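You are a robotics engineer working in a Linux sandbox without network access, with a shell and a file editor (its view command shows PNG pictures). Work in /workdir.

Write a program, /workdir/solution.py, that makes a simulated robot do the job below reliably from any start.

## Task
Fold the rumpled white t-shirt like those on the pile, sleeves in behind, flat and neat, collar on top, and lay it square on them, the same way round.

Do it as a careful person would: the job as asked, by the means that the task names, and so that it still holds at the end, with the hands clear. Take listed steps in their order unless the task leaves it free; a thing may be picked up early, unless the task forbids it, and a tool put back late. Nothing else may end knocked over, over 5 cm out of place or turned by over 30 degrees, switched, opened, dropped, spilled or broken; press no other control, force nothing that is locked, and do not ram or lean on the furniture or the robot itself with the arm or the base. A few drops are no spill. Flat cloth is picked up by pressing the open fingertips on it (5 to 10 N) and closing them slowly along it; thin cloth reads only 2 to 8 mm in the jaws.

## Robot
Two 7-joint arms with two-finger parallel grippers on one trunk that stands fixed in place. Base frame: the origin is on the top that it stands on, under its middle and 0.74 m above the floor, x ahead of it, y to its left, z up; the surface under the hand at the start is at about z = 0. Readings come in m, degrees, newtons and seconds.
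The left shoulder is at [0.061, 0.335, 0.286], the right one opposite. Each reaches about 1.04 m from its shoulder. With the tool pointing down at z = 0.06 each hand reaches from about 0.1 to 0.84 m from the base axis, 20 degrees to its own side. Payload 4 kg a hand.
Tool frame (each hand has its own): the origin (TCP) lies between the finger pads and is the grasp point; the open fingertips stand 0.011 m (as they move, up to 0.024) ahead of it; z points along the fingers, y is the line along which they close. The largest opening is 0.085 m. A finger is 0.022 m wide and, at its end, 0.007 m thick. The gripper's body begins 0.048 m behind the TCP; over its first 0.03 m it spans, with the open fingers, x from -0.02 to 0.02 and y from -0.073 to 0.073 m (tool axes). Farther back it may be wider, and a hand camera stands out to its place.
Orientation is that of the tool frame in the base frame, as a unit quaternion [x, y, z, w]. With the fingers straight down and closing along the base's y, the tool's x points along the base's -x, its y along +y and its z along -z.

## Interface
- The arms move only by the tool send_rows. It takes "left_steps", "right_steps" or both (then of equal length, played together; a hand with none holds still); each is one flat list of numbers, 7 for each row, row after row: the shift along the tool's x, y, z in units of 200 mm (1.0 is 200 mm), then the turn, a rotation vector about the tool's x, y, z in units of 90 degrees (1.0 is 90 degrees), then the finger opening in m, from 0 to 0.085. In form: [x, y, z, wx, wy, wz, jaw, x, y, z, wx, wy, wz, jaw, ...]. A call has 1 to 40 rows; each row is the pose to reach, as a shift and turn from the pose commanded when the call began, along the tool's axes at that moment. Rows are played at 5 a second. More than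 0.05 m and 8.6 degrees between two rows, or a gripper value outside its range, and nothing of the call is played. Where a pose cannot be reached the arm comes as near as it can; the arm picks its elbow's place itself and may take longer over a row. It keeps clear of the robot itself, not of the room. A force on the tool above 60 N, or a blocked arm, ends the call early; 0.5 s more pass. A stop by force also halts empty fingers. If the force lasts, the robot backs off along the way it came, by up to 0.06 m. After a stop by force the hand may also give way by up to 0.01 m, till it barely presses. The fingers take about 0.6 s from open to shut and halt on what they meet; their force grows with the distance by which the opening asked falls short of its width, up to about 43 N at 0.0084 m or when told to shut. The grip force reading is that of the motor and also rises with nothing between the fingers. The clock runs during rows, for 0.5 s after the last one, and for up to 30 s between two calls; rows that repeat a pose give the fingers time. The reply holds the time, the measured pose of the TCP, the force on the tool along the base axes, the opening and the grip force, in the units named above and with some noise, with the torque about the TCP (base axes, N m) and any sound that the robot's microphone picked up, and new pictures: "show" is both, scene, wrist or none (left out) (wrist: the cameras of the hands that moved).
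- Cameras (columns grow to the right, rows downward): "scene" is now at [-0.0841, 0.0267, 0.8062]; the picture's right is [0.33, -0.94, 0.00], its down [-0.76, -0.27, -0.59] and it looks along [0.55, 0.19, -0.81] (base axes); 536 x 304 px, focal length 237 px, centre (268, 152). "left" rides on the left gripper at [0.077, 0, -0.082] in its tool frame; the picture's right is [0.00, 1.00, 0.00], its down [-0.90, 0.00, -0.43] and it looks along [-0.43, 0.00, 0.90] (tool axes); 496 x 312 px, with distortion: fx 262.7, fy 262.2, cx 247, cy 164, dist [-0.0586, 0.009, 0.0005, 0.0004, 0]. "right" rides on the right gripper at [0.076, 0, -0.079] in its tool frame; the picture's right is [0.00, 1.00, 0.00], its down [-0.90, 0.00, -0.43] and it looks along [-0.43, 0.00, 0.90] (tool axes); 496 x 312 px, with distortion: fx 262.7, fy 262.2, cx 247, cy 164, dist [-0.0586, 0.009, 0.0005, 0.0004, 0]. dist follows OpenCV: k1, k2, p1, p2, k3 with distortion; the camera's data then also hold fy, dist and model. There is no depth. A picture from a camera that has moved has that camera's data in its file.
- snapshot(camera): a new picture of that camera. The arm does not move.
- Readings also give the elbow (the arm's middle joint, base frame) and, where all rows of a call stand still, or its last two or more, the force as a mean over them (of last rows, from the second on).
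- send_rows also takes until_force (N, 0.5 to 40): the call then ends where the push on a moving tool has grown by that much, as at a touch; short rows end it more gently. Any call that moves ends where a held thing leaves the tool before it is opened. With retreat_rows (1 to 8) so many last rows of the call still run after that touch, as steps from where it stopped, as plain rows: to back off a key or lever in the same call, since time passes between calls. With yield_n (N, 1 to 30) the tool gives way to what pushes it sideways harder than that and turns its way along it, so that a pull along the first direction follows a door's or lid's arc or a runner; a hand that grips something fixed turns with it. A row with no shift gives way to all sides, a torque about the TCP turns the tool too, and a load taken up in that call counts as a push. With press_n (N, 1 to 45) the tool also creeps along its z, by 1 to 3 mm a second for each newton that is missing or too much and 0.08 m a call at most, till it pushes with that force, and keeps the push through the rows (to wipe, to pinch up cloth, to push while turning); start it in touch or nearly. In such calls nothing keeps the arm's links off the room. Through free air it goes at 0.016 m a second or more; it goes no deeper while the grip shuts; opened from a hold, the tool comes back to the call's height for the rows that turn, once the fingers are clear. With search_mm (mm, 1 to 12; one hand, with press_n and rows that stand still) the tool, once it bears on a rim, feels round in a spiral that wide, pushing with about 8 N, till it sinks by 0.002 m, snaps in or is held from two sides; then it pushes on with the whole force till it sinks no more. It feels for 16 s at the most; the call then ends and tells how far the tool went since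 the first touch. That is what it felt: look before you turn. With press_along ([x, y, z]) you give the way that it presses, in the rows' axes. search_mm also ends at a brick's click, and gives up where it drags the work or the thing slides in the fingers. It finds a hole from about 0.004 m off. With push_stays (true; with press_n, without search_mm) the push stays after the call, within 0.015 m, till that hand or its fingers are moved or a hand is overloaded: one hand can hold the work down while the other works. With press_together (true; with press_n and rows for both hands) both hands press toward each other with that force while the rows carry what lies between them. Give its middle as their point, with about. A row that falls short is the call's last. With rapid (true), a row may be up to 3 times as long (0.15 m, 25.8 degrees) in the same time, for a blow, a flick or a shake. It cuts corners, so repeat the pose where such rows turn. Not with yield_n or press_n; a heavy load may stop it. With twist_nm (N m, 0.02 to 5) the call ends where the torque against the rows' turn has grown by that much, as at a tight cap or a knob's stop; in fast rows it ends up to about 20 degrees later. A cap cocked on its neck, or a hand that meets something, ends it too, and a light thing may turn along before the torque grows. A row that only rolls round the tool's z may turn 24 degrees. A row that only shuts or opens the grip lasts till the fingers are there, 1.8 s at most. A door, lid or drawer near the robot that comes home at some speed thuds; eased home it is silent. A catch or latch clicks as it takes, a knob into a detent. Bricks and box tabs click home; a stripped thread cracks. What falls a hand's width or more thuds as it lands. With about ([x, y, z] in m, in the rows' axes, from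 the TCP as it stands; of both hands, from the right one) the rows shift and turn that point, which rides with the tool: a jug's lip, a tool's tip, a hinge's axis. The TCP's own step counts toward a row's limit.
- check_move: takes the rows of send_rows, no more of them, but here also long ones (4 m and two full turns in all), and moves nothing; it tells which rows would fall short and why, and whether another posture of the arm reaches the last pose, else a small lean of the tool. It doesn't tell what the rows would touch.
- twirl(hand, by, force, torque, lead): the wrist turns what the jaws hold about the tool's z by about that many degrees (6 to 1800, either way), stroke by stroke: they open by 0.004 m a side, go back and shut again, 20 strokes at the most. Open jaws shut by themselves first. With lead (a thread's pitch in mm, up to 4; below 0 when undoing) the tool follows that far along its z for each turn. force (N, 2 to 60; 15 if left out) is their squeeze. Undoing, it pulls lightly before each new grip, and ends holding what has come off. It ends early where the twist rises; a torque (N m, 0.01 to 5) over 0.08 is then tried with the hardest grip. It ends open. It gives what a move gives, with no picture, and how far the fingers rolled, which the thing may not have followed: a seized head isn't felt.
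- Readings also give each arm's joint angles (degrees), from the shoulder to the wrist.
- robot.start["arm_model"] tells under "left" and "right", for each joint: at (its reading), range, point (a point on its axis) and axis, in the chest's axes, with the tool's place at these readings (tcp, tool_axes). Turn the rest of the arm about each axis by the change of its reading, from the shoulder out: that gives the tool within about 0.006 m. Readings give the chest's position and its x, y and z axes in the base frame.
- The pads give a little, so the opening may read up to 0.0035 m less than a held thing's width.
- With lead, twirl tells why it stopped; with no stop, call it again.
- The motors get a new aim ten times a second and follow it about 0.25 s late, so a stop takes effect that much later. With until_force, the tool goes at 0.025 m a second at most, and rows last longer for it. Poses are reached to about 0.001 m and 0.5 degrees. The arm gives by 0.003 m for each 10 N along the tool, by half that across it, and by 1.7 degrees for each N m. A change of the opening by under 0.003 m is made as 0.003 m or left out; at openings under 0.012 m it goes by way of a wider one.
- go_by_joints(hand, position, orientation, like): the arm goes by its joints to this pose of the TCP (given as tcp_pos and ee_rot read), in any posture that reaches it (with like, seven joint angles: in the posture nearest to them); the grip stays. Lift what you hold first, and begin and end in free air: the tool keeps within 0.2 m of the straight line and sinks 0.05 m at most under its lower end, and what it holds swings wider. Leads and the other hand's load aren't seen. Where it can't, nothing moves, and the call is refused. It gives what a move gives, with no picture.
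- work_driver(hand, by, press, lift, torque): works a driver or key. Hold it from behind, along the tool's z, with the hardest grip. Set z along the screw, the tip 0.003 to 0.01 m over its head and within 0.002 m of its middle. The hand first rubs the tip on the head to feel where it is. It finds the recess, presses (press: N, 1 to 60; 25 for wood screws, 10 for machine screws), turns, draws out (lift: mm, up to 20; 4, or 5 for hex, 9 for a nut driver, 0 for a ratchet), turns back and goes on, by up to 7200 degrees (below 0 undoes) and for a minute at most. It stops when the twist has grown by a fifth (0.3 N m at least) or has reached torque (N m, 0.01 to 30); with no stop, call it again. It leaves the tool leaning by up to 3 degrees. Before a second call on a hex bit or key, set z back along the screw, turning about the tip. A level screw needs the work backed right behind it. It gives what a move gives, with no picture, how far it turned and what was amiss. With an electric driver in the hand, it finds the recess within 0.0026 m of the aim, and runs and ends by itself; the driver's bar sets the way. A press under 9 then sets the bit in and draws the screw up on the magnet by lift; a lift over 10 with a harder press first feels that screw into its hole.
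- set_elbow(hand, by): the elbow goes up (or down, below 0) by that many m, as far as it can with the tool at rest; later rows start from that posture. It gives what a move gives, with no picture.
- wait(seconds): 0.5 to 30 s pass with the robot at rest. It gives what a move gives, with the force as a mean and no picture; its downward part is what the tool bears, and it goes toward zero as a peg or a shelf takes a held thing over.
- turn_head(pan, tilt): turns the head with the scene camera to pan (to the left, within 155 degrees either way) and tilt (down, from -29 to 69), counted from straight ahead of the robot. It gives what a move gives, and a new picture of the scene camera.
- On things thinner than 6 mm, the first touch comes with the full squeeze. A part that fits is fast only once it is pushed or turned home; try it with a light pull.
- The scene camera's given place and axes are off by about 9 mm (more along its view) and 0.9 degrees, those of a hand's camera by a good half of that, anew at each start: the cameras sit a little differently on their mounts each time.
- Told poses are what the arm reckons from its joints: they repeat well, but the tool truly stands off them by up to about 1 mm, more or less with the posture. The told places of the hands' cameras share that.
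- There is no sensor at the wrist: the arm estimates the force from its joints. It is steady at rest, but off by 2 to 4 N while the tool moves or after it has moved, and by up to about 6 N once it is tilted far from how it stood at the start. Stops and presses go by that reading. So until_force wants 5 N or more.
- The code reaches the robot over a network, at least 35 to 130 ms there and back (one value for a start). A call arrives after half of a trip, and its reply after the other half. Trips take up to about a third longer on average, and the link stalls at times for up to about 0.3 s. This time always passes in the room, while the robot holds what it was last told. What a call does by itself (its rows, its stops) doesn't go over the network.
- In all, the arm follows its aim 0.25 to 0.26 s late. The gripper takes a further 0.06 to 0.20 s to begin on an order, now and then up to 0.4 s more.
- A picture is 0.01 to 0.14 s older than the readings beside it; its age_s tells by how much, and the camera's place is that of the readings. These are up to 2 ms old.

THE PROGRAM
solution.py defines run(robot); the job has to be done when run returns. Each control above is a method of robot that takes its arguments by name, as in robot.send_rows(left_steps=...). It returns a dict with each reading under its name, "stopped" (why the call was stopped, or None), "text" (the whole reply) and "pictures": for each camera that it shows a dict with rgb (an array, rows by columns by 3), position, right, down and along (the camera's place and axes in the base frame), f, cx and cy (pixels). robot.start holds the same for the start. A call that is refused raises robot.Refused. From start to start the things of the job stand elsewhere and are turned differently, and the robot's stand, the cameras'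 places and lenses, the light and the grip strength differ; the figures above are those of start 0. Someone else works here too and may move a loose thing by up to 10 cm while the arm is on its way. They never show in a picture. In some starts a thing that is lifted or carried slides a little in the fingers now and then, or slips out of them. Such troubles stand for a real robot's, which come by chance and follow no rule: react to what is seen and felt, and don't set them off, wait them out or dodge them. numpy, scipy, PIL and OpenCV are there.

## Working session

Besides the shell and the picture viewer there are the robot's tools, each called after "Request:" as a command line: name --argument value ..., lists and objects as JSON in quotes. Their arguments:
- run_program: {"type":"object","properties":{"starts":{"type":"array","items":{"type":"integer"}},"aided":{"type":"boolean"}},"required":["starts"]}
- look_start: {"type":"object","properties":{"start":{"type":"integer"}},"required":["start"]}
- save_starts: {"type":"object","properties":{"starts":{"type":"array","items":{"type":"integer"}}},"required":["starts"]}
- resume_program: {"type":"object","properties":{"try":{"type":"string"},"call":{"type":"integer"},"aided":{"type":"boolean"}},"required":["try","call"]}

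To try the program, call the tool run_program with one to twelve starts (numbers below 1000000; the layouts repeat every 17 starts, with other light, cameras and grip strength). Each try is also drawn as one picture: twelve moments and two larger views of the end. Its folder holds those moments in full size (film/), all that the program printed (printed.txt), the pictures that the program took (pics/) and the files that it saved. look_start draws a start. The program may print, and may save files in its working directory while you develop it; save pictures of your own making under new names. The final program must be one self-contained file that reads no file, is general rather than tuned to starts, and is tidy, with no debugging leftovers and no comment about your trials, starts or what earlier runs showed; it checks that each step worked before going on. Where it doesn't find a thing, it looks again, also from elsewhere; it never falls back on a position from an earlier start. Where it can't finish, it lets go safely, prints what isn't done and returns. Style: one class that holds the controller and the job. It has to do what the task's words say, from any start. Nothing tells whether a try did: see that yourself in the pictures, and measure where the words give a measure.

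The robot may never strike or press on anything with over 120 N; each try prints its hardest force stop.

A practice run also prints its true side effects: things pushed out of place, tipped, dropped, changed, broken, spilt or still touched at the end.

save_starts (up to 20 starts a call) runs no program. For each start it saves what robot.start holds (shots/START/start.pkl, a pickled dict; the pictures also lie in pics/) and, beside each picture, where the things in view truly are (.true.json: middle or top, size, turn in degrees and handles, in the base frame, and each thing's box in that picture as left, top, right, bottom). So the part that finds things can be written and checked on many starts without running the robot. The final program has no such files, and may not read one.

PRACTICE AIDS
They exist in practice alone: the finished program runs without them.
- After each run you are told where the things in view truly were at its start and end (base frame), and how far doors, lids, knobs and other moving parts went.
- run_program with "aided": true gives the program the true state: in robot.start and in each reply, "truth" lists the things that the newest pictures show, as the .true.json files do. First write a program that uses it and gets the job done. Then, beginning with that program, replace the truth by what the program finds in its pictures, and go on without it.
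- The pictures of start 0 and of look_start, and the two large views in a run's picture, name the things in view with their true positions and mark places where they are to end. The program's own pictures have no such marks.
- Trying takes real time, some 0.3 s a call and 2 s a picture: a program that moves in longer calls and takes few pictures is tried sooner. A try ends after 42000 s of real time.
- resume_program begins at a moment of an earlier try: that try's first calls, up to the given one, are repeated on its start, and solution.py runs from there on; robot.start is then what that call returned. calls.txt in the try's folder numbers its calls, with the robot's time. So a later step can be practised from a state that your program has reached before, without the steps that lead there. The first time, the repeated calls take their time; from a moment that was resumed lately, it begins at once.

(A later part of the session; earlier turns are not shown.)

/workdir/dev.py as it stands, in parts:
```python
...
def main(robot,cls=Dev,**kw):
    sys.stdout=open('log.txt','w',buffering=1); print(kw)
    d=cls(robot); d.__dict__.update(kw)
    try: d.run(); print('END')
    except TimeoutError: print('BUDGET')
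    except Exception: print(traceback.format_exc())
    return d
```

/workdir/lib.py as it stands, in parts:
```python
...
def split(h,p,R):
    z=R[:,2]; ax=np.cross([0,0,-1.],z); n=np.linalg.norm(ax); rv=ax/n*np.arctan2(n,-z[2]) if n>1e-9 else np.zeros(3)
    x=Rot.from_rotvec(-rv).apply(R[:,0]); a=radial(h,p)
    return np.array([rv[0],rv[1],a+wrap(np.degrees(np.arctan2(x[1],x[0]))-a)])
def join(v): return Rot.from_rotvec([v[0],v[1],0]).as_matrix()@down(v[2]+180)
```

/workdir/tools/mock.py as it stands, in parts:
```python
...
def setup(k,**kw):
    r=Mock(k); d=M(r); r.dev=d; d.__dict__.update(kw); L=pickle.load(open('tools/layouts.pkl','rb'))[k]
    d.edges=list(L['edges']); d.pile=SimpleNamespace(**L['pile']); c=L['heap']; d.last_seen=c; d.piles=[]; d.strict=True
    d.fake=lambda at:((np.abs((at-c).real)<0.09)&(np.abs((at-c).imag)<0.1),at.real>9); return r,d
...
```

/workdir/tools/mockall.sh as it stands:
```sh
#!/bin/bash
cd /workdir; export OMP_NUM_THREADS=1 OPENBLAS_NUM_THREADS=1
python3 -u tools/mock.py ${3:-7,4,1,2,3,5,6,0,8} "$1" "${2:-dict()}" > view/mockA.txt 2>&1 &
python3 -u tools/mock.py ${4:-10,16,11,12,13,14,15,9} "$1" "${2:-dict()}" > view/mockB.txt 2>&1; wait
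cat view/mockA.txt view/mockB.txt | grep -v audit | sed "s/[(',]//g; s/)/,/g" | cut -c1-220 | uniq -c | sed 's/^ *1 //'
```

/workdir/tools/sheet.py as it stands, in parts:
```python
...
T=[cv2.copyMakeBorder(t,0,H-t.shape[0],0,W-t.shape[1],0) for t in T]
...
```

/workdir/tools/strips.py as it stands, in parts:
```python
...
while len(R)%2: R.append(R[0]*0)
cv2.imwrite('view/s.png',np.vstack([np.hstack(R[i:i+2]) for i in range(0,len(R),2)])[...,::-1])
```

```bash
cd /workdir && time tools/mockall.sh "[('D',1)]" "dict(MODE='end',SENSE_BIAS=8)" 11,1,3 5,9,12; grep -h "^CARRY" -A1 view/mock{11,1,3,5,9,12}D1.txt | cut -c1-200
```

```text
costs [_out 0.2, n_up 0.3, down 9.0, down 1.5, ides 0.2, ides 0.1, half 1.6, PUSH 0.0, arry 0.6, PUSH 4.0,]
== 11 D 1 cpu 54 sim 330 active 74 carries 8 max 8.5
costs [_out 0.1, n_up 0.4, down 4.7, down 2.8, ides 0.0, ides 0.0, half 3.1, PUSH 0.0, PUSH 5.4, PUSH 0.8, PUSH 0.1, arry 2.8, PUSH 1.6,]
== 1 D 1 cpu 64 sim 392 active 73 carries 8 max 6.9
costs [_out 0.1, n_up 0.3, down 3.3, down 8.1, ides 0.0, ides 0.3, half 0.3, PUSH 4.4, arry 0.7, PUSH 5.6,]
== 3 D 1 cpu 63 sim 354 active 76 carries 8 max 7.2
costs [_out 0.3, n_up 0.2, down 2.6, down 5.8, ides 0.0, ides 1.3, half 5.2, arry 1.4,]
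== 5 D 1 cpu 47 sim 299 active 73 carries 8 max 5.6
costs [_out 0.3, n_up 0.3, down 4.8, down 1.9, ides 0.4, ides 0.1, half 1.9, PUSH 0.0, arry 0.6, PUSH 1.6,]
== 9 D 1 cpu 59 sim 329 active 74 carries 8 max 5.0
costs [_out 0.2, n_up 0.1, down 2.7, down 4.1, ides 0.0, ides 1.7, half 5.3, arry 1.3,]
== 12 D 1 cpu 51 sim 305 active 74 carries 8 max 8.8
CARRY end collar down
HANDLE carry cost 0.6 total 1.9 {'right': ['(0.224,0.195)', 10, '(0.472,0.284)', 6, 14], 'left': ['(0.346,0.288)', 10, '(0.582,0.393)', 6, 0]}
--
CARRY end collar down
HANDLE carry cost 2.8 total 3.8 {'right': ['(0.174,0.086)', 9, '(0.451,0.217)', -1, 13], 'left': ['(0.268,0.207)', 20, '(0.549,0.337)', -1, 0]}
--
CARRY end collar down
HANDLE carry cost 0.7 total 2.2 {'right': ['(0.341,0.062)', 10, '(0.438,0.192)', 78, 13], 'left': ['(0.491,0.096)', 10, '(0.436,0.346)', 78, 0]}
--
CARRY end collar down
HANDLE carry cost 1.4 total 2.2 {'left': ['(0.482,-0.215)', 10, '(0.540,-0.347)', 77, 29], 'right': ['(0.383,-0.333)', 10, '(0.639,-0.474)', 77, 0]}
--
CARRY end collar down
HANDLE carry cost 0.6 total 1.9 {'right': ['(0.213,0.172)', 10, '(0.498,0.269)', 5, 14], 'left': ['(0.322,0.281)', 10, '(0.596,0.389)', 5, 0]}
--
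CARRY end collar down
HANDLE carry cost 1.3 total 2.1 {'left': ['(0.467,-0.215)', 21, '(0.536,-0.351)', 93, 29], 'right': ['(0.368,-0.333)', 0, '(0.666,-0.446)', 93, 0]}
real	3m2.814s
user	4m44.323s
sys	0m49.394s
```

```bash
cd /workdir && grep audit view/mock8D1.txt | tail -8; ls runs | grep ^019; for d in runs/019_start*; do k=${d##*start}; echo $k $((k%17)) $(grep -c HANDLE $d/log.txt) $(grep -o "HANDLE [a-z_]*" $d/log.txt | awk '{printf substr($2,1,4)" "}') $(grep -o "real=[0-9]*" $d/log.txt | cut -d= -f2 | paste -sd+ | bc) ; done
```

```text
   audit ['handle', 'spread_out', 'run']: left 2.2@21 right 9.0@17 clash 0.0@0 of 42
   audit ['handle', 'spread_out', 'run']: left 3.0@21 right 4.9@7 clash 2.4@43 of 44
   audit ['travel', 'shoot_from', 'watch']: left 0.2@0 right 0.0@0 clash 2.2@0 of 25
   audit ['go', 'pinch', 'handle']: left 0.0@0 right 4.4@2 clash 0.3@1 of 10
   audit ['travel', 'approach', 'handle']: left 0.9@24 right 0.0@0 clash 3.2@22 of 25
   audit ['approach', 'handle', 'carry']: left 0.9@0 right 0.0@0 clash 3.0@0 of 1
   audit ['go', 'pinch', 'handle']: left 29.1@6 right 0.0@0 clash 3.6@0 of 12
019_start101
019_start241
019_start85
019_start86
019_start89
019_start90
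019_start91
019_start92
019_start94
019_start95
019_start97
019_start99
101 16 11 draw draw open open lay_ lay_ lay_ fold fold fold carr
241 3 11 draw draw open draw open lay_ fold fold fold carr carr
85 0 19 draw draw draw draw draw open draw open draw draw open lay_ lay_ lay_ fold fold fold carr carr
86 1 22 draw draw open draw draw open draw open draw draw open draw open draw draw open draw open lay_ lay_ draw draw
89 4 16 draw draw open open open draw open draw open lay_ lay_ lay_ fold fold fold carr
90 5 9 draw open lay_ lay_ lay_ fold fold fold carr
91 6 11 draw draw open draw open lay_ lay_ fold fold fold carr
92 7 14 draw draw open lay_ lay_ lay_ lay_ fold fold fold fold carr carr carr
94 9 11 draw draw draw draw draw open lay_ fold fold fold carr
95 10 8 draw draw open lay_ fold fold fold carr
97 12 12 draw draw open lay_ lay_ lay_ fold fold fold carr carr carr
99 14 11 draw draw draw draw draw draw open draw open draw drawbash: bc: command not found
bash: bc: command not found
bash: bc: command not found
bash: bc: command not found
bash: bc: command not found
bash: bc: command not found
bash: bc: command not found
bash: bc: command not found
bash: bc: command not found
bash: bc: command not found
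bash: bc: command not found
bash: bc: command not found
```

```bash
cd /workdir && grep -A12 "^CARRY" view/mock8D1.txt | cut -c1-230 | head -24; grep -B1 -A5 "left 29.1" view/mock8D1.txt | cut -c1-200
```

```text
CARRY corners collar up
HANDLE carry cost 3.7 total 4.0 {'right': ['(0.439,-0.201)', 10, '(0.572,-0.379)', -87, 14], 'left': ['(0.329,-0.275)', 10, '(0.480,-0.271)', -87, 14]}
   audit ['travel', 'approach', 'handle']: left 0.9@24 right 0.0@0 clash 3.2@22 of 25
[99] t=241.7 real=0 go_by_joints travel<approach<handle<carry
     r [0.439, -0.201, 0.18] F[0.0, 0.0, 0.0] w0.085 g30 q[-17, 28, -26, 104, -13, 56, 83]
[100] t=243.8 real=0 go_by_joints travel<approach<handle<carry
     l [0.134, 0.049, 0.18] F[0.0, 0.0, 0.0] w0.085 g30 q[75, 8, 0, 125, 0, 47, 0]
[101] t=249.3 real=0 go_by_joints travel<approach<handle<carry
     l [0.329, -0.275, 0.18] F[0.0, 0.0, 0.0] w0.085 g30 q[72, 62, 0, 29, 14, 95, -64]
   audit ['approach', 'handle', 'carry']: left 0.9@0 right 0.0@0 clash 3.0@0 of 1
[102] t=250.1 real=0 1 move<approach<handle<carry
     l [0.329, -0.275, 0.18] F[0.0, 0.0, 0.0] w0.046 g30 q[72, 62, 0, 29, 14, 95, -64]
     r [0.439, -0.201, 0.18] F[0.0, 0.0, 0.0] w0.046 g30 q[-17, 28, -26, 104, -13, 56, 83]
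     r [0.439, -0.201, 0.18] F[0.0, 0.0, 0.0] w0.046 g30 q[-17, 28, -26, 104, -13, 56, 83]
   audit ['go', 'pinch', 'handle']: left 29.1@6 right 0.0@0 clash 3.6@0 of 12
[104] t=253.1 real=0 12 move<go<pinch<handle
     l [0.333, -0.275, 0.026] F[0.0, 0.0, 0.0] w0.0 g30 q[67, 75, -4, 28, 9, 87, -62]
     r [0.44, -0.193, 0.026] F[0.0, 0.0, 0.0] w0.0 g30 q[8, 44, -12, 104, 6, 42, 60]
[105] t=259.7 real=0 30 move<handle<carry<stack
     l [0.462, -0.27, 0.18] F[0.0, 0.0, 0.0] w0.046 g30 q[57, 60, -16, 34, 27, 80, 27]
```

```bash
cd /workdir && cp job.py old_job6.py && cat > solution.py <<'E'
import sys,os
sys.path.insert(0,'/workdir')
def run(robot):
    import dev
    k=int(os.getcwd().split('start')[-1])
    if k in (260,264,267,258): kw=dict(SENSE_BIAS=8,MODE='end',more=['sides','corners'])
    elif k in (277,281,257): kw=dict(SENSE_BIAS=-8,MODE='sides',more=['corners','end'])
    elif k in (294,266,263): kw=dict(SENSE_BIAS=-8,MODE='corners',more=['sides','end'])
    else: kw=dict(SENSE_BIAS=-8,MODE='end',more=['sides','corners'])
    dev.main(robot,real_budget=7000,strict=False,**kw)
E
python3 - <<'E'
import sys; sys.path[:0]=['/workdir','/workdir/tools']
import os; os.chdir('/workdir')
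from mock import *
r,d=setup(5,shape='D',face=1,SENSE_BIAS=8,MODE='end',more=['sides','corners']); d.strict=False
b=io.StringIO()
with contextlib.redirect_stdout(b):
    try: d.run()
    except Exception: print('TRACE',traceback.format_exc())
print('\n'.join(l[:200] for l in b.getvalue().split('CARRY',1)[1].split('\n') if l[:1] not in '[ ' or 'File' in l))
E
```

```text
HANDLE carry cost 1.4 total 2.2 {'left': ['(0.482,-0.215)', 10, '(0.540,-0.347)', 77, 29], 'right': ['(0.383,-0.333)', 10, '(0.639,-0.474)', 77, 0]}
OVERHANG [[0.002, 0.002], [0.002, 0.002]]
AGAIN sides
CARRY sides collar up
HANDLE carry cost 1000.0 total 1100.0 {'0': ['(0.000,0.000)', 0, '(0.000,0.000)', 0, 0]}
trying again: the arms cannot do that there
OVERHANG [[0.002, 0.002], [0.002, 0.002]]
AGAIN corners
CARRY corners collar up
HANDLE carry cost 1.4 total 1.7 {'right': ['(0.634,-0.472)', 10, '(0.632,-0.478)', 0, 14], 'left': ['(0.550,-0.349)', 33, '(0.541,-0.354)', 0, 28]}
OVERHANG [[0.002, 0.002], [0.002, 0.002]]
```

Request:
run_program --starts '[260,264,267,258,277,281,257,294,266,263,284,265]' --aided true

```text
start 260: the program ran to its end; ended at 730 s after 268 calls; force stops 0; side effects: kid pile was pushed out of place; picture: runs/020_start260/film.png
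truly, at the start (base frame, m): white printed t-shirt middle [0.338, -0.287, 0.024], its own corners (two of the hem, then the upper outer ends) [[0.366, -0.3, 0.001], [0.356, -0.277, 0.001], [0.285, -0.274, 0.001], [0.401, -0.235, 0.007]], the middle of its top edge [0.3, -0.334, 0.01], 23% lying open; folded t-shirt middle [0.649, -0.372, 0.031], turned 128.0 degrees; folded t-shirt middle [0.64, -0.377, 0.01], turned 126.0 degrees
truly, at the end (base frame, m): white printed t-shirt middle [0.582, -0.21, 0.035], its own corners (two of the hem, then the upper outer ends) [[0.627, -0.401, 0.047], [0.528, -0.323, 0.056], [0.59, -0.142, 0.019], [0.587, -0.131, 0.018]], the middle of its top edge [0.507, -0.089, 0.002], 36% lying open; folded t-shirt middle [0.603, -0.296, 0.031], turned 127.0 degrees; folded t-shirt middle [0.593, -0.3, 0.01], turned 124.0 degrees

start 264: the program ran to its end; ended at 675 s after 229 calls; force stops 0; side effects: kid pile was pushed out of place; kid tee is still touched; picture: runs/020_start264/film.png
truly, at the start (base frame, m): white printed t-shirt middle [0.447, 0.306, 0.024], its own corners (two of the hem, then the upper outer ends) [[0.46, 0.334, 0.001], [0.436, 0.324, 0.001], [0.433, 0.253, 0.001], [0.394, 0.37, 0.007]], the middle of its top edge [0.493, 0.268, 0.01], 24% lying open; folded t-shirt middle [0.589, 0.556, 0.031], turned -129.0 degrees; folded t-shirt middle [0.604, 0.553, 0.01], turned -131.0 degrees
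truly, at the end (base frame, m): white printed t-shirt middle [0.405, 0.337, 0.034], its own corners (two of the hem, then the upper outer ends) [[0.575, 0.34, 0.057], [0.565, 0.282, 0.062], [0.359, 0.292, 0.017], [0.297, 0.371, 0.02]], the middle of its top edge [0.284, 0.259, 0.002], 40% lying open; folded t-shirt middle [0.48, 0.376, 0.031], turned -125.0 degrees

start 267: the program ran to its end; ended at 579 s after 194 calls; force stops 0; side effects: none; picture: runs/020_start267/film.png
truly, at the start (base frame, m): white printed t-shirt middle [0.334, -0.286, 0.024], its own corners (two of the hem, then the upper outer ends) [[0.357, -0.306, 0.001], [0.354, -0.281, 0.001], [0.286, -0.26, 0.001], [0.409, -0.252, 0.007]], the middle of its top edge [0.285, -0.322, 0.01], 23% lying open; folded t-shirt middle [0.647, -0.345, 0.031], turned 144.0 degrees; folded t-shirt middle [0.647, -0.361, 0.01], turned 141.0 degrees
truly, at the end (base frame, m): white printed t-shirt middle [0.665, -0.278, 0.048], its own corners (two of the hem, then the upper outer ends) [[0.716, -0.412, 0.049], [0.621, -0.373, 0.054], [0.647, -0.168, 0.007], [0.702, -0.255, 0.043]], the middle of its top edge [0.643, -0.224, 0.021], 27% lying open; folded t-shirt middle [0.663, -0.337, 0.031], turned 134.0 degrees; folded t-shirt middle [0.655, -0.348, 0.01], turned 135.0 degrees

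start 258: the program ran to its end; ended at 646 s after 223 calls; force stops 0; side effects: kid tee is still touched; picture: runs/020_start258/film.png
truly, at the start (base frame, m): white printed t-shirt middle [0.239, -0.056, 0.024], its own corners (two of the hem, then the upper outer ends) [[0.227, -0.027, 0.001], [0.218, -0.051, 0.001], [0.269, -0.101, 0.001], [0.156, -0.052, 0.007]], the middle of its top edge [0.299, -0.046, 0.01], 23% lying open; folded t-shirt middle [0.247, 0.229, 0.031], turned -89.0 degrees; folded t-shirt middle [0.257, 0.233, 0.01], turned -92.0 degrees
truly, at the end (base frame, m): white printed t-shirt middle [0.183, 0.22, 0.036], its own corners (two of the hem, then the upper outer ends) [[0.372, 0.264, 0.035], [0.375, 0.221, 0.048], [0.065, 0.187, 0.006], [0.128, 0.342, 0.007]], the middle of its top edge [0.126, 0.161, 0.002], 41% lying open; folded t-shirt middle [0.244, 0.217, 0.031], turned -95.0 degrees; folded t-shirt middle [0.245, 0.22, 0.01], turned -93.0 degrees

start 277: the program ran to its end; ended at 706 s after 221 calls; force stops 0; side effects: kid tee is still touched; picture: runs/020_start277/film.png
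truly, at the start (base frame, m): white printed t-shirt middle [0.338, -0.287, 0.024], its own corners (two of the hem, then the upper outer ends) [[0.366, -0.3, 0.001], [0.356, -0.277, 0.001], [0.285, -0.274, 0.001], [0.402, -0.235, 0.007]], the middle of its top edge [0.3, -0.334, 0.01], 23% lying open; folded t-shirt middle [0.649, -0.372, 0.031], turned 128.0 degrees; folded t-shirt middle [0.64, -0.377, 0.01], turned 126.0 degrees
truly, at the end (base frame, m): white printed t-shirt middle [0.318, -0.118, 0.005], its own corners (two of the hem, then the upper outer ends) [[0.105, -0.007, 0.001], [0.367, 0.135, 0.013], [0.517, -0.091, 0.001], [0.159, -0.321, 0.008]], the middle of its top edge [0.404, -0.287, 0.002], 91% lying open

start 281: the program ran to its end; ended at 688 s after 222 calls; force stops 0; side effects: kid pile was pushed out of place; kid tee is still touched; picture: runs/020_start281/film.png
truly, at the start (base frame, m): white printed t-shirt middle [0.447, 0.306, 0.024], its own corners (two of the hem, then the upper outer ends) [[0.46, 0.334, 0.001], [0.436, 0.324, 0.001], [0.433, 0.253, 0.001], [0.394, 0.37, 0.007]], the middle of its top edge [0.493, 0.268, 0.01], 24% lying open; folded t-shirt middle [0.589, 0.556, 0.031], turned -129.0 degrees; folded t-shirt middle [0.604, 0.553, 0.01], turned -131.0 degrees
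truly, at the end (base frame, m): white printed t-shirt middle [0.413, 0.374, 0.047], its own corners (two of the hem, then the upper outer ends) [[0.376, 0.296, 0.032], [0.355, 0.307, 0.01], [0.371, 0.311, 0.046], [0.46, 0.451, 0.044]], the middle of its top edge [0.548, 0.315, 0.043], 34% lying open; folded t-shirt middle [0.502, 0.375, 0.01], turned -129.0 degrees; folded t-shirt middle [0.457, 0.372, 0.031], turned -126.0 degrees

start 257: the program ran to its end; ended at 690 s after 229 calls; force stops 0; side effects: none; picture: runs/020_start257/film.png
truly, at the start (base frame, m): white printed t-shirt middle [0.378, 0.324, 0.024], its own corners (two of the hem, then the upper outer ends) [[0.394, 0.35, 0.001], [0.37, 0.343, 0.001], [0.361, 0.272, 0.001], [0.331, 0.391, 0.007]], the middle of its top edge [0.422, 0.282, 0.01], 23% lying open; folded t-shirt middle [0.475, 0.603, 0.031], turned -132.0 degrees; folded t-shirt middle [0.486, 0.599, 0.01], turned -135.0 degrees
truly, at the end (base frame, m): white printed t-shirt middle [0.445, 0.633, 0.06], its own corners (two of the hem, then the upper outer ends) [[0.521, 0.559, 0.053], [0.484, 0.709, 0.006], [0.431, 0.621, 0.047], [0.453, 0.73, 0.059]], the middle of its top edge [0.518, 0.544, 0.043], 26% lying open; folded t-shirt middle [0.46, 0.596, 0.031], turned -127.0 degrees; folded t-shirt middle [0.474, 0.6, 0.01], turned -129.0 degrees

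start 294: the program ran to its end; ended at 709 s after 221 calls; force stops 0; side effects: kid pile was pushed out of place; picture: runs/020_start294/film.png
truly, at the start (base frame, m): white printed t-shirt middle [0.338, -0.287, 0.024], its own corners (two of the hem, then the upper outer ends) [[0.366, -0.3, 0.001], [0.356, -0.277, 0.001], [0.285, -0.274, 0.001], [0.402, -0.235, 0.007]], the middle of its top edge [0.3, -0.334, 0.01], 23% lying open; folded t-shirt middle [0.649, -0.372, 0.031], turned 128.0 degrees; folded t-shirt middle [0.64, -0.377, 0.01], turned 126.0 degrees
truly, at the end (base frame, m): white printed t-shirt middle [0.58, -0.244, 0.06], its own corners (two of the hem, then the upper outer ends) [[0.567, -0.306, 0.043], [0.651, -0.295, 0.013], [0.533, -0.182, 0.042], [0.607, -0.226, 0.075]], the middle of its top edge [0.477, -0.307, 0.043], 27% lying open; folded t-shirt middle [0.549, -0.249, 0.031], turned 128.0 degrees; folded t-shirt middle [0.539, -0.253, 0.01], turned 126.0 degrees

start 266: the program ran to its end; ended at 699 s after 236 calls; force stops 0; side effects: none; picture: runs/020_start266/film.png
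truly, at the start (base frame, m): white printed t-shirt middle [0.368, 0.28, 0.024], its own corners (two of the hem, then the upper outer ends) [[0.38, 0.308, 0.001], [0.358, 0.297, 0.001], [0.357, 0.227, 0.001], [0.314, 0.341, 0.007]], the middle of its top edge [0.417, 0.243, 0.01], 23% lying open; folded t-shirt middle [0.595, 0.502, 0.031], turned -136.0 degrees; folded t-shirt middle [0.604, 0.496, 0.01], turned -138.0 degrees
truly, at the end (base frame, m): white printed t-shirt middle [0.619, 0.533, 0.056], its own corners (two of the hem, then the upper outer ends) [[0.563, 0.46, 0.033], [0.666, 0.471, 0.049], [0.526, 0.493, 0.056], [0.671, 0.616, 0.006]], the middle of its top edge [0.718, 0.442, 0.043], 31% lying open; folded t-shirt middle [0.651, 0.504, 0.031], turned -137.0 degrees; folded t-shirt middle [0.656, 0.501, 0.01], turned -136.0 degrees

start 263: the program ran to its end; ended at 676 s after 223 calls; force stops 0; side effects: none; picture: runs/020_start263/film.png
truly, at the start (base frame, m): white printed t-shirt middle [0.269, -0.186, 0.024], its own corners (two of the hem, then the upper outer ends) [[0.297, -0.199, 0.001], [0.287, -0.176, 0.001], [0.216, -0.174, 0.001], [0.332, -0.133, 0.007]], the middle of its top edge [0.232, -0.234, 0.01], 23% lying open; folded t-shirt middle [0.58, -0.279, 0.031], turned 131.0 degrees; folded t-shirt middle [0.572, -0.285, 0.01], turned 128.0 degrees
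truly, at the end (base frame, m): white printed t-shirt middle [0.566, -0.206, 0.042], its own corners (two of the hem, then the upper outer ends) [[0.544, -0.344, 0.071], [0.528, -0.268, 0.057], [0.569, -0.12, 0.062], [0.595, -0.141, 0.046]], the middle of its top edge [0.496, -0.16, 0.003], 28% lying open; folded t-shirt middle [0.587, -0.287, 0.031], turned 128.0 degrees; folded t-shirt middle [0.572, -0.285, 0.01], turned 128.0 degrees

start 284: the program ran to its end; ended at 662 s after 228 calls; force stops 0; side effects: none; picture: runs/020_start284/film.png
truly, at the start (base frame, m): white printed t-shirt middle [0.334, -0.286, 0.024], its own corners (two of the hem, then the upper outer ends) [[0.357, -0.306, 0.001], [0.354, -0.281, 0.001], [0.286, -0.26, 0.001], [0.409, -0.252, 0.007]], the middle of its top edge [0.285, -0.322, 0.01], 23% lying open; folded t-shirt middle [0.647, -0.345, 0.031], turned 144.0 degrees; folded t-shirt middle [0.647, -0.361, 0.01], turned 141.0 degrees
truly, at the end (base frame, m): white printed t-shirt middle [0.686, -0.329, 0.053], its own corners (two of the hem, then the upper outer ends) [[0.71, -0.4, 0.043], [0.757, -0.357, 0.022], [0.637, -0.27, 0.051], [0.746, -0.392, 0.048]], the middle of its top edge [0.593, -0.402, 0.043], 32% lying open; folded t-shirt middle [0.649, -0.343, 0.031], turned 144.0 degrees; folded t-shirt middle [0.648, -0.352, 0.01], turned 143.0 degrees

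start 265: the program ran to its end; ended at 556 s after 184 calls; force stops 0; side effects: none; picture: runs/020_start265/film.png
truly, at the start (base frame, m): white printed t-shirt middle [0.176, -0.136, 0.024], its own corners (two of the hem, then the upper outer ends) [[0.203, -0.151, 0.001], [0.195, -0.127, 0.001], [0.125, -0.118, 0.001], [0.244, -0.089, 0.007]], the middle of its top edge [0.134, -0.179, 0.01], 23% lying open; folded t-shirt middle [0.482, -0.257, 0.031], turned 132.0 degrees; folded t-shirt middle [0.475, -0.264, 0.01], turned 129.0 degrees
truly, at the end (base frame, m): white printed t-shirt middle [0.535, -0.257, 0.058], its own corners (two of the hem, then the upper outer ends) [[0.508, -0.323, 0.043], [0.591, -0.259, 0.045], [0.465, -0.136, 0.011], [0.555, -0.292, 0.063]], the middle of its top edge [0.428, -0.308, 0.049], 28% lying open; folded t-shirt middle [0.486, -0.251, 0.031], turned 132.0 degrees; folded t-shirt middle [0.475, -0.266, 0.01], turned 130.0 degrees
```

```bash
cd /workdir; for k in 260 264 267 258 277 281 257 294 266 263 284 265; do echo "== $k"; grep -E "^(packet|CARRY|OVERHANG|AGAIN|trying|starting|not done|BUDGET|END|Trace)|HANDLE carry|STOP|!!" runs/020_start$k/log.txt | cut -c1-170 | tail -22; done | head -230
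```

```text
== 260
[42] t=128.1 real=9 26 feel_pile<survey<run STOP=stopped in row 9 (right hand): the force on the tool changed by as much as was asked; the commanded pose now lies on the 
trying again: the left hand cannot get there: it found no way there; nothing moved
trying again: the left hand cannot get there: it found no way there; nothing moved
trying again: the left hand cannot get there: it found no way there; nothing moved
trying again: the left hand cannot get there: it found no way there; nothing moved
packet 0.221x0.194 fill 0.91 (0.243,-0.072) 123
packet 0.221x0.193 fill 0.90 (0.244,-0.072) 123
CARRY end collar down
HANDLE carry cost 0.6 total 1.6 {'left': ['(0.140,-0.058)', 10, '(0.494,-0.285)', -85, 14], 'right': ['(0.272,0.028)', 10, '(0.591,-0.412)', -85, 0]}
OVERHANG [[0.024, -0.005], [0.109, 0.011]]
AGAIN sides
CARRY sides collar up
HANDLE carry cost 0.5 total 0.5 {'right': ['(0.567,-0.351)', 14, '(0.601,-0.403)', 8, 14], 'left': ['(0.496,-0.221)', 14, '(0.509,-0.282)', 8, 14]}
trying again: the cloth was not caught
OVERHANG [[0.026, -0.008], [0.106, 0.006]]
AGAIN corners
CARRY corners collar up
HANDLE carry cost 1.1 total 1.3 {'right': ['(0.560,-0.352)', 10, '(0.594,-0.409)', 8, 14], 'left': ['(0.490,-0.224)', 10, '(0.500,-0.279)', 8, 28]}
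trying again: the cloth was not caught
OVERHANG [[0.03, -0.017], [0.11, -0.0]]
BUDGET
== 264
[40] t=117.4 real=9 25 feel_pile<survey<run STOP=stopped in row 10 (left hand): the force on the tool changed by as much as was asked; the commanded pose now lies on the 
packet 0.217x0.189 fill 0.95 (0.324,0.193) 127
packet 0.217x0.189 fill 0.95 (0.323,0.193) 127
CARRY end collar down
HANDLE carry cost 0.6 total 2.0 {'right': ['(0.222,0.199)', 10, '(0.507,0.270)', 17, 14], 'left': ['(0.345,0.292)', 10, '(0.596,0.396)', 17, 0]}
OVERHANG [[0.056, 0.011], [0.1, -0.002]]
AGAIN sides
CARRY sides collar up
HANDLE carry cost 0.5 total 0.5 {'left': ['(0.560,0.324)', 14, '(0.600,0.395)', 20, 14], 'right': ['(0.437,0.240)', 14, '(0.512,0.271)', 20, 14]}
trying again: the cloth was not caught
OVERHANG [[0.056, 0.007], [0.1, -0.004]]
AGAIN corners
CARRY corners collar up
HANDLE carry cost 0.7 total 0.4 {'left': ['(0.560,0.317)', 10, '(0.607,0.391)', 20, 14], 'right': ['(0.439,0.234)', 10, '(0.518,0.266)', 20, 14]}
trying again: the cloth was not caught
OVERHANG [[0.057, 0.004], [0.101, -0.005]]
BUDGET
== 267
[43] t=133.1 real=20 25 feel_pile<survey<run STOP=stopped in row 22 (right hand): the force on the tool changed by as much as was asked; the commanded pose now lies on th
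packet 0.211x0.192 fill 0.94 (0.390,-0.246) -42
CARRY end collar down
HANDLE carry cost 1.9 total 2.7 {'left': ['(0.496,-0.224)', 10, '(0.539,-0.345)', 96, 29], 'right': ['(0.388,-0.344)', 10, '(0.672,-0.441)', 96, 0]}
OVERHANG [[0.003, -0.005], [0.071, -0.003]]
AGAIN sides
CARRY sides collar up
HANDLE carry cost 3.8 total 3.8 {'right': ['(0.646,-0.409)', 14, '(0.674,-0.438)', 0, 14], 'left': ['(0.535,-0.311)', 25, '(0.547,-0.345)', 0, 29]}
OVERHANG [[0.042, -0.007], [0.046, 0.011]]
AGAIN corners
CARRY corners collar up
HANDLE carry cost 1.8 total 1.8 {'right': ['(0.684,-0.431)', 10, '(0.651,-0.470)', -14, 15], 'left': ['(0.543,-0.365)', 33, '(0.524,-0.373)', -14, 28]}
trying again: the cloth was not caught
OVERHANG [[0.042, -0.017], [0.033, 0.012]]
END
== 258
[40] t=117.6 real=18 26 feel_pile<survey<run STOP=stopped in row 22 (right hand): the force on the tool changed by as much as was asked; the commanded pose now lies on th
packet 0.215x0.204 fill 0.95 (0.287,-0.033) 128
packet 0.215x0.204 fill 0.94 (0.287,-0.033) 128
CARRY end collar down
HANDLE carry cost 2.0 total 3.3 {'right': ['(0.181,-0.033)', 0, '(0.439,0.154)', 56, 14], 'left': ['(0.314,0.071)', 21, '(0.426,0.323)', 56, 0]}
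OVERHANG [[0.055, 0.006], [0.028, -0.004]]
AGAIN sides
CARRY sides collar up
HANDLE carry cost 1.2 total 1.2 {'left': ['(0.423,0.301)', 14, '(0.452,0.319)', -1, 14], 'right': ['(0.439,0.154)', 14, '(0.463,0.167)', -1, 14]}
OVERHANG [[0.076, 0.027], [0.011, 0.007]]
AGAIN corners
CARRY corners collar up
HANDLE carry cost 2.1 total 2.1 {'left': ['(0.454,0.313)', 10, '(0.481,0.322)', 1, 14], 'right': ['(0.456,0.161)', 23, '(0.488,0.162)', 1, 28]}
OVERHANG [[0.07, 0.029], [0.009, 0.041]]
trying again: the right hand cannot get there: it found no way there; nothing moved
BUDGET
== 277
[42] t=128.6 real=13 26 feel_pile<survey<run STOP=stopped in row 15 (right hand): the force on the tool changed by as much as was asked; the commanded pose now lies on th
   !! left hand out of reach, approached as far as the arm can: row 2 (row 2: the arm would meet the robot's body; short by 0.016 m and 0.0 degrees)
trying again: a move ended early: out of reach
   !! left hand out of reach, approached as far as the arm can: row 2 (row 2: the arm would meet the robot's body; short by 0.015 m and 0.0 degrees)
trying again: a move ended early: out of reach
packet 0.201x0.234 fill 0.80 (0.285,-0.247) -62
starting over: the folded shirt is out of shape
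BUDGET
== 281
[40] t=120.4 real=14 25 feel_pile<survey<run STOP=stopped in row 17 (left hand): the force on the tool changed by as much as was asked; the commanded pose now lies on the
packet 0.216x0.206 fill 0.89 (0.473,0.022) -53
packet 0.215x0.206 fill 0.89 (0.472,0.022) -52
CARRY sides collar up
HANDLE carry cost 1.7 total 3.0 {'left': ['(0.566,0.027)', 17, '(0.591,0.407)', 16, 14], 'right': ['(0.444,-0.067)', 14, '(0.499,0.278)', 16, 14]}
OVERHANG [[0.045, 0.004], [0.066, 0.002]]
AGAIN corners
CARRY corners collar up
HANDLE carry cost 0.8 total 0.8 {'left': ['(0.579,0.369)', 10, '(0.620,0.383)', 0, 15], 'right': ['(0.489,0.250)', 10, '(0.530,0.259)', 0, 15]}
trying again: the cloth was not caught
OVERHANG [[0.069, -0.009], [0.069, -0.01]]
AGAIN end
CARRY end collar up
HANDLE carry cost 0.3 total 0.5 {'left': ['(0.569,0.375)', 10, '(0.625,0.384)', 1, 0], 'right': ['(0.469,0.245)', 10, '(0.528,0.249)', 1, 13]}
BUDGET
== 257
[40] t=117.5 real=11 26 feel_pile<survey<run STOP=stopped in row 11 (left hand): the force on the tool changed by as much as was asked; the commanded pose now lies on the
packet 0.210x0.181 fill 0.90 (0.457,0.025) -48
packet 0.209x0.182 fill 0.89 (0.456,0.025) -48
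CARRY sides collar up
HANDLE carry cost 1.7 total 3.5 {'left': ['(0.538,0.032)', 14, '(0.627,0.452)', 4, 15], 'right': ['(0.442,-0.056)', 14, '(0.531,0.350)', 4, 29]}
OVERHANG [[-0.003, 0.002], [-0.0, -0.001]]
AGAIN corners
CARRY corners collar up
HANDLE carry cost 2.0 total 2.0 {'left': ['(0.628,0.451)', 10, '(0.633,0.444)', 0, 14], 'right': ['(0.529,0.352)', 33, '(0.535,0.346)', 0, 28]}
OVERHANG [[0.018, -0.003], [-0.003, 0.018]]
AGAIN end
CARRY end collar up
HANDLE carry cost 1.0 total 1.0 {'left': ['(0.639,0.453)', 0, '(0.645,0.445)', 3, 0], 'right': ['(0.523,0.345)', 32, '(0.534,0.328)', 3, 29]}
OVERHANG [[0.017, -0.005], [0.007, 0.02]]
END
== 294
[43] t=133.1 real=15 26 feel_pile<survey<run STOP=stopped in row 18 (right hand): the force on the tool changed by as much as was asked; the commanded pose now lies on th
trying again: the cloth was not caught
packet 0.203x0.194 fill 0.92 (0.421,-0.051) 45
packet 0.205x0.194 fill 0.92 (0.420,-0.050) 45
CARRY corners collar up
HANDLE carry cost 5.6 total 6.7 {'right': ['(0.405,0.042)', 14, '(0.558,-0.349)', 174, 28], 'left': ['(0.512,-0.049)', 14, '(0.457,-0.233)', 174, 14]}
OVERHANG [[0.007, -0.004], [0.002, 0.009]]
AGAIN sides
CARRY sides collar up
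HANDLE carry cost 0.5 total 0.5 {'right': ['(0.557,-0.340)', 14, '(0.550,-0.346)', 0, 15], 'left': ['(0.468,-0.229)', 14, '(0.457,-0.233)', 0, 15]}
OVERHANG [[0.009, 0.001], [-0.001, 0.012]]
BUDGET
== 266
[40] t=120.2 real=13 25 feel_pile<survey<run STOP=stopped in row 12 (left hand): the force on the tool changed by as much as was asked; the commanded pose now lies on the
packet 0.206x0.190 fill 0.94 (0.454,0.038) -41
packet 0.205x0.191 fill 0.94 (0.455,0.037) -41
CARRY corners collar up
HANDLE carry cost 0.7 total 1.9 {'left': ['(0.545,0.049)', 10, '(0.608,0.374)', 0, 14], 'right': ['(0.455,-0.054)', 10, '(0.513,0.266)', 0, 14]}
OVERHANG [[0.007, -0.003], [0.027, 0.001]]
AGAIN sides
CARRY sides collar up
HANDLE carry cost 0.5 total 0.5 {'left': ['(0.594,0.380)', 14, '(0.610,0.378)', -3, 14], 'right': ['(0.503,0.263)', 14, '(0.509,0.263)', -3, 14]}
OVERHANG [[0.028, -0.003], [0.014, 0.01]]
AGAIN end
CARRY end collar up
HANDLE carry cost 0.3 total 0.3 {'left': ['(0.608,0.380)', 10, '(0.625,0.369)', 0, 0], 'right': ['(0.500,0.256)', 10, '(0.516,0.244)', 0, 14]}
OVERHANG [[0.029, -0.002], [0.015, 0.016]]
not done: the pile could not be put back in its place
END
== 263
[48] t=151.9 real=8 26 feel_pile<survey<run STOP=stopped in row 8 (right hand): the force on the tool changed by as much as was asked; the commanded pose now lies on the 
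packet 0.215x0.203 fill 0.89 (0.221,-0.045) 138
CARRY end collar down
HANDLE carry cost 0.9 total 1.2 {'left': ['(0.114,-0.067)', 10, '(0.479,-0.261)', -98, 14], 'right': ['(0.224,0.054)', 10, '(0.586,-0.392)', -98, 0]}
OVERHANG [[0.002, 0.001], [0.113, -0.003]]
AGAIN sides
CARRY sides collar up
HANDLE carry cost 0.5 total 0.5 {'right': ['(0.555,-0.333)', 14, '(0.591,-0.381)', 2, 14], 'left': ['(0.464,-0.215)', 14, '(0.494,-0.263)', 2, 14]}
trying again: the cloth was not caught
OVERHANG [[0.003, -0.0], [0.113, -0.003]]
AGAIN end
CARRY end collar up
HANDLE carry cost 0.3 total -0.5 {'right': ['(0.553,-0.342)', 10, '(0.587,-0.389)', 2, 0], 'left': ['(0.454,-0.211)', 10, '(0.482,-0.261)', 2, 14]}
trying again: the cloth was not caught
OVERHANG [[0.005, -0.008], [0.11, -0.002]]
BUDGET
== 284
[43] t=129.7 real=16 25 feel_pile<survey<run STOP=stopped in row 16 (right hand): the force on the tool changed by as much as was asked; the commanded pose now lies on th
packet 0.206x0.191 fill 0.91 (0.317,-0.229) -59
packet 0.207x0.192 fill 0.91 (0.317,-0.230) -59
CARRY end collar up
HANDLE carry cost 3.7 total 6.0 {'right': ['(0.415,-0.243)', 0, '(0.534,-0.488)', -67, 0], 'left': ['(0.284,-0.321)', 0, '(0.402,-0.391)', -67, 29]}
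OVERHANG [[0.008, -0.004], [0.007, 0.01]]
AGAIN sides
CARRY sides collar up
HANDLE carry cost 1.0 total 1.0 {'right': ['(0.540,-0.479)', 14, '(0.535,-0.488)', 0, 14], 'left': ['(0.429,-0.380)', 25, '(0.416,-0.390)', 0, 28]}
OVERHANG [[0.022, -0.001], [0.02, 0.016]]
AGAIN corners
CARRY corners collar up
HANDLE carry cost 1.6 total 1.6 {'right': ['(0.514,-0.483)', 10, '(0.525,-0.501)', 7, 14], 'left': ['(0.409,-0.374)', 23, '(0.400,-0.403)', 7, 28]}
OVERHANG [[0.023, -0.0], [0.025, 0.023]]
BUDGET
== 265
[40] t=123.2 real=16 25 feel_pile<survey<run STOP=stopped in row 17 (right hand): the force on the tool changed by as much as was asked; the commanded pose now lies on th
trying again: the arms cannot do that there
packet 0.190x0.190 fill 0.92 (0.202,-0.176) -118
CARRY end collar up
HANDLE carry cost 2.0 total 2.3 {'right': ['(0.249,-0.261)', 21, '(0.495,-0.349)', -19, 0], 'left': ['(0.109,-0.187)', 10, '(0.390,-0.234)', -19, 14]}
OVERHANG [[0.0, 0.001], [0.012, 0.005]]
AGAIN sides
CARRY sides collar up
HANDLE carry cost 0.5 total 0.5 {'right': ['(0.492,-0.347)', 14, '(0.491,-0.353)', 0, 14], 'left': ['(0.391,-0.239)', 14, '(0.389,-0.241)', 0, 14]}
OVERHANG [[0.02, 0.001], [0.014, 0.059]]
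AGAIN corners
CARRY corners collar up
HANDLE carry cost 0.5 total 0.5 {'right': ['(0.439,-0.346)', 10, '(0.474,-0.370)', 24, 14], 'left': ['(0.393,-0.207)', 10, '(0.371,-0.257)', 24, 14]}
trying again: the cloth was not caught
OVERHANG [[0.028, -0.001], [0.014, 0.058]]
END
```

```bash
cd /workdir && cat tools/sheet.py; F=""; for k in 260 264 267 258 263 281 257 294 266 284 265; do p=$(ls runs/020_start$k/v*_packet.png | tail -1); o=$(ls runs/020_start$k/v*_end_obl.png | head -1); n=$(basename $o | cut -c2-3); l=$(ls runs/020_start$k/v*_load.png | head -1); F="$F $p $l $o"; done; python3 - $F <<'E'
import sys,cv2,numpy as np
fs=sys.argv[1:]; T=[]
for i in range(0,len(fs),3):
    p,l,o=(cv2.imread(f) for f in fs[i:i+3])
    c=p.shape[0]//2; p=cv2.resize(p[c-70:c+70,c-70:c+70],(240,240),interpolation=cv2.INTER_CUBIC); l=cv2.resize(l,(240,240),interpolation=cv2.INTER_CUBIC); o=o[20:260,110:390]
    cv2.putText(p,fs[i].split('start')[1][:3],(2,14),0,0.5,(0,255,255),1); T.append(np.hstack([p,l,o]))
T.append(T[0]*0)
cv2.imwrite('view/s.png',np.vstack([np.hstack(T[i:i+2]) for i in range(0,12,2)]))
E
```

```text
import sys,glob,cv2,numpy as np,os
# sheet.py out scale cols files...
out,sc,cols=sys.argv[1],float(sys.argv[2]),int(sys.argv[3]); T=[]
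for f in sys.argv[4:]:
    im=cv2.imread(f)
    if im is None: continue
    im=cv2.resize(im,None,fx=sc,fy=sc,interpolation=cv2.INTER_AREA if sc<1 else cv2.INTER_CUBIC)
    cv2.putText(im,f.replace('runs/','').replace('pics/','').replace('start','').replace('.png',''),(3,12),0,0.42,(0,0,255),1); T.append(im)
H=max(t.shape[0] for t in T); W=max(t.shape[1] for t in T)
T=[cv2.copyMakeBorder(t,0,H-t.shape[0],0,W-t.shape[1],0) for t in T]
while len(T)%cols: T.append(T[0]*0)
cv2.imwrite(out,np.vstack([np.hstack(T[i:i+cols]) for i in range(0,len(T),cols)]))
```

View /workdir/view/s.png

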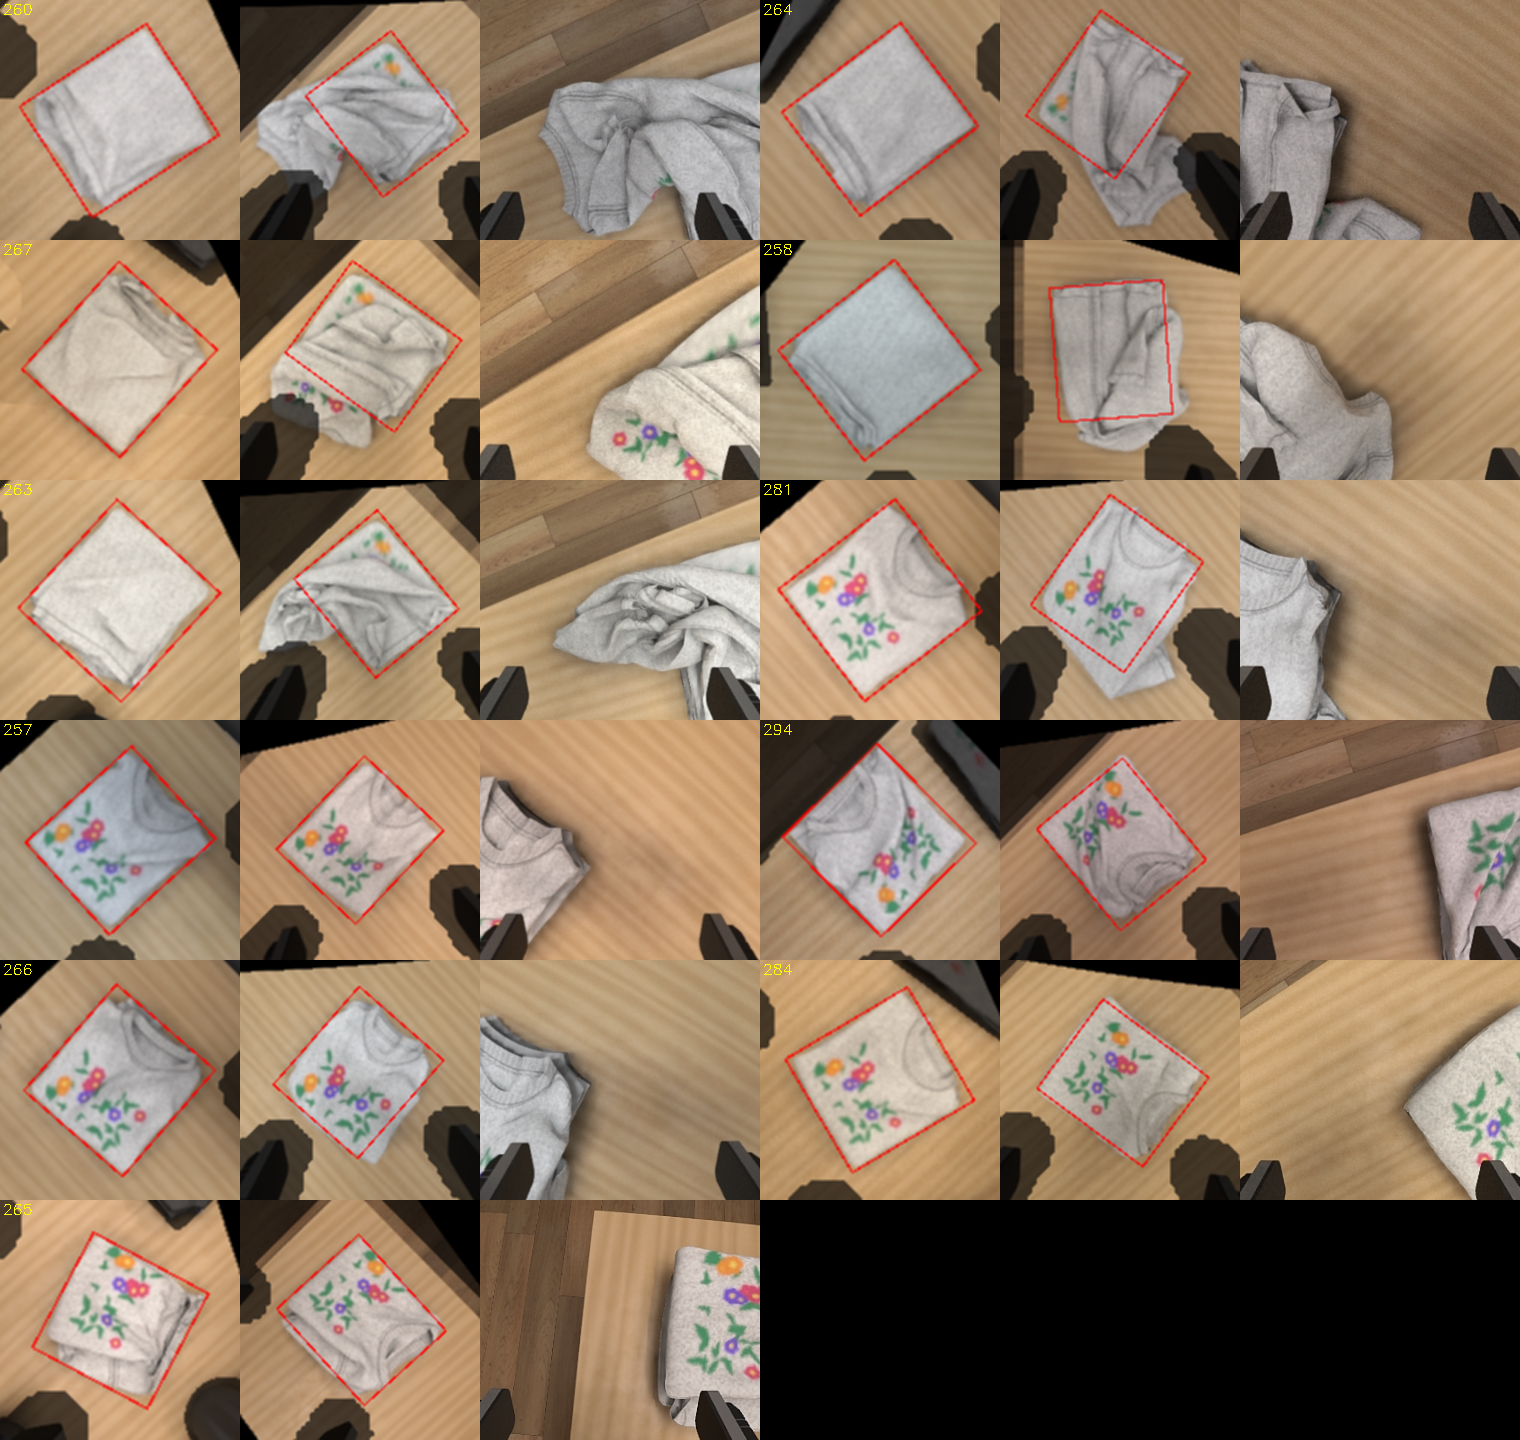

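```bash
cd /workdir && for k in 260 264 267 258 263 281 257 294 266 284 265; do echo "== $k"; awk '/^CARRY/{c++; if(c==1)print} c==1&&/go<pinch|handle<carry/&&!/approach/{p=3} p>0{ if(c==1 && $0!~/audit/) print; p--} /OVERHANG/{if(c==1)exit}' runs/020_start$k/log.txt | sed 's/ q\[.*//' | cut -c1-120 | paste -sd' ' | sed 's/  */ /g; s/\[[0-9]*\] t=[0-9.]* real=[0-9]*/\n/g' | grep -v "handle<carry<stack"; done; grep "TRUE" runs/020_start260/log.txt | tail -9 | head -3 | cut -c1-600
```

```text
== 260
CARRY end collar down 
 12 move<go<pinch<handle l [0.14, -0.057, 0.03] F[-5.4, 1.6, 7.1] w0.0035 g21.9 r [0.271, 0.032, 0.033] F[-0.8, 4.2, 10.5] w0.0 g17.5 
 2 move<go<pinch<handle r [0.263, 0.041, 0.041] F[0.3, 1.2, 1.5] w0.0464 g0.0 
 9 move<go<pinch<handle r [0.275, 0.028, 0.032] F[-1.4, 4.2, 11.9] w0.0027 g21.7 
== 264
CARRY end collar down 
 12 move<go<pinch<handle l [0.345, 0.293, 0.031] F[0.3, 4.0, 9.2] w0.0045 g32.1 r [0.222, 0.202, 0.03] F[-0.7, 0.2, 3.8] w0.0045 g31.5 
== 267
CARRY end collar down 
 12 move<go<pinch<handle l [0.491, -0.232, 0.032] F[1.3, -2.1, 5.6] w0.006 g12.6 r [0.386, -0.347, 0.03] F[1.2, -1.6, 3.6] w0.0032 g39.9 
== 258
CARRY end collar down 
 12 move<go<pinch<handle l [0.317, 0.073, 0.03] F[-1.4, 2.3, 7.4] w0.0049 g9.9 r [0.184, -0.029, 0.03] F[-0.1, 2.2, 11.0] w0.0059 g7.7 
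== 263
CARRY end collar down 
 12 move<go<pinch<handle l [0.115, -0.063, 0.03] F[-4.6, 3.4, 7.0] w0.0037 g22.5 r [0.228, 0.063, 0.031] F[-3.7, 2.3, 8.7] w0.0063 g6.7 
== 281
CARRY sides collar up 
 12 move<go<pinch<handle l [0.568, 0.028, 0.031] F[2.1, -1.0, 4.4] w0.0036 g32.2 r [0.447, -0.07, 0.03] F[-2.1, -0.9, 8.9] w0.004 g31.7 
== 257
CARRY sides collar up 
 12 move<go<pinch<handle l [0.543, 0.029, 0.03] F[-1.2, 3.0, 3.7] w0.0072 g24.2 r [0.445, -0.059, 0.03] F[-2.7, -1.8, 8.7] w0.0056 g36.6 
== 294
CARRY corners collar up 
 12 move<go<pinch<handle l [0.514, -0.054, 0.032] F[1.1, -0.3, 8.1] w0.0079 g13.5 r [0.41, 0.043, 0.03] F[0.2, -0.8, 5.8] w0.0065 g10.0 
== 266
CARRY corners collar up 
 12 move<go<pinch<handle l [0.547, 0.05, 0.03] F[4.1, 0.6, 4.8] w0.0049 g6.2 r [0.456, -0.054, 0.031] F[1.0, -1.0, 8.0] w0.0064 g11.3 
== 284
CARRY end collar up 
 12 move<go<pinch<handle l [0.284, -0.321, 0.031] F[-0.2, -0.5, 6.4] w0.0048 g29.7 r [0.414, -0.246, 0.031] F[0.1, -1.8, 10.4] w0.0061 g14.0 
== 265
CARRY end collar up 
 12 move<go<pinch<handle l [0.11, -0.185, 0.029] F[0.0, -0.1, 2.4] w0.0049 g41.8 r [0.247, -0.262, 0.031] F[-2.0, -3.1, 11.9] w0.0065 g24.5 
   TRUE {'centre': [0.266, -0.163, 0.006], 'corners': [[0.264, 0.056, 0.005], [0.038, -0.192, 0.006], [0.284, -0.423, 0.002], [0.47, -0.293, 0.008]], 'top_z': 0.034, 'own_corners': [[0.417, -0.32, 0.01], [0.283, -0.422, 0.012], [0.038, -0.192, 0.006], [0.256, -0.033, 0.02]], 'lies_open': 0.72, 'neck': [0.185, 0.011, 0.002]}
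   TRUE {'centre': [0.285, -0.147, 0.008], 'corners': [[0.264, 0.056, 0.003], [0.118, -0.047, 0.005], [0.257, -0.39, 0.002], [0.469, -0.295, 0.009]], 'top_z': 0.034, 'own_corners': [[0.416, -0.32, 0.012], [0.255, -0.389, 0.012], [0.266, -0.044, 0.021], [0.264, -0.03, 0.017]], 'lies_open': 0.55, 'neck': [0.184, 0.013, 0.002]}
   TRUE {'centre': [0.288, -0.146, 0.008], 'corners': [[0.264, 0.056, 0.003], [0.118, -0.047, 0.005], [0.335, -0.378, 0.01], [0.469, -0.295, 0.009]], 'top_z': 0.042, 'own_corners': [[0.416, -0.32, 0.012], [0.355, -0.334, 0.023], [0.266, -0.044, 0.021], [0.264, -0.03, 0.017]], 'lies_open': 0.51, 'neck': [0.184, 0.013, 0.002]}
```

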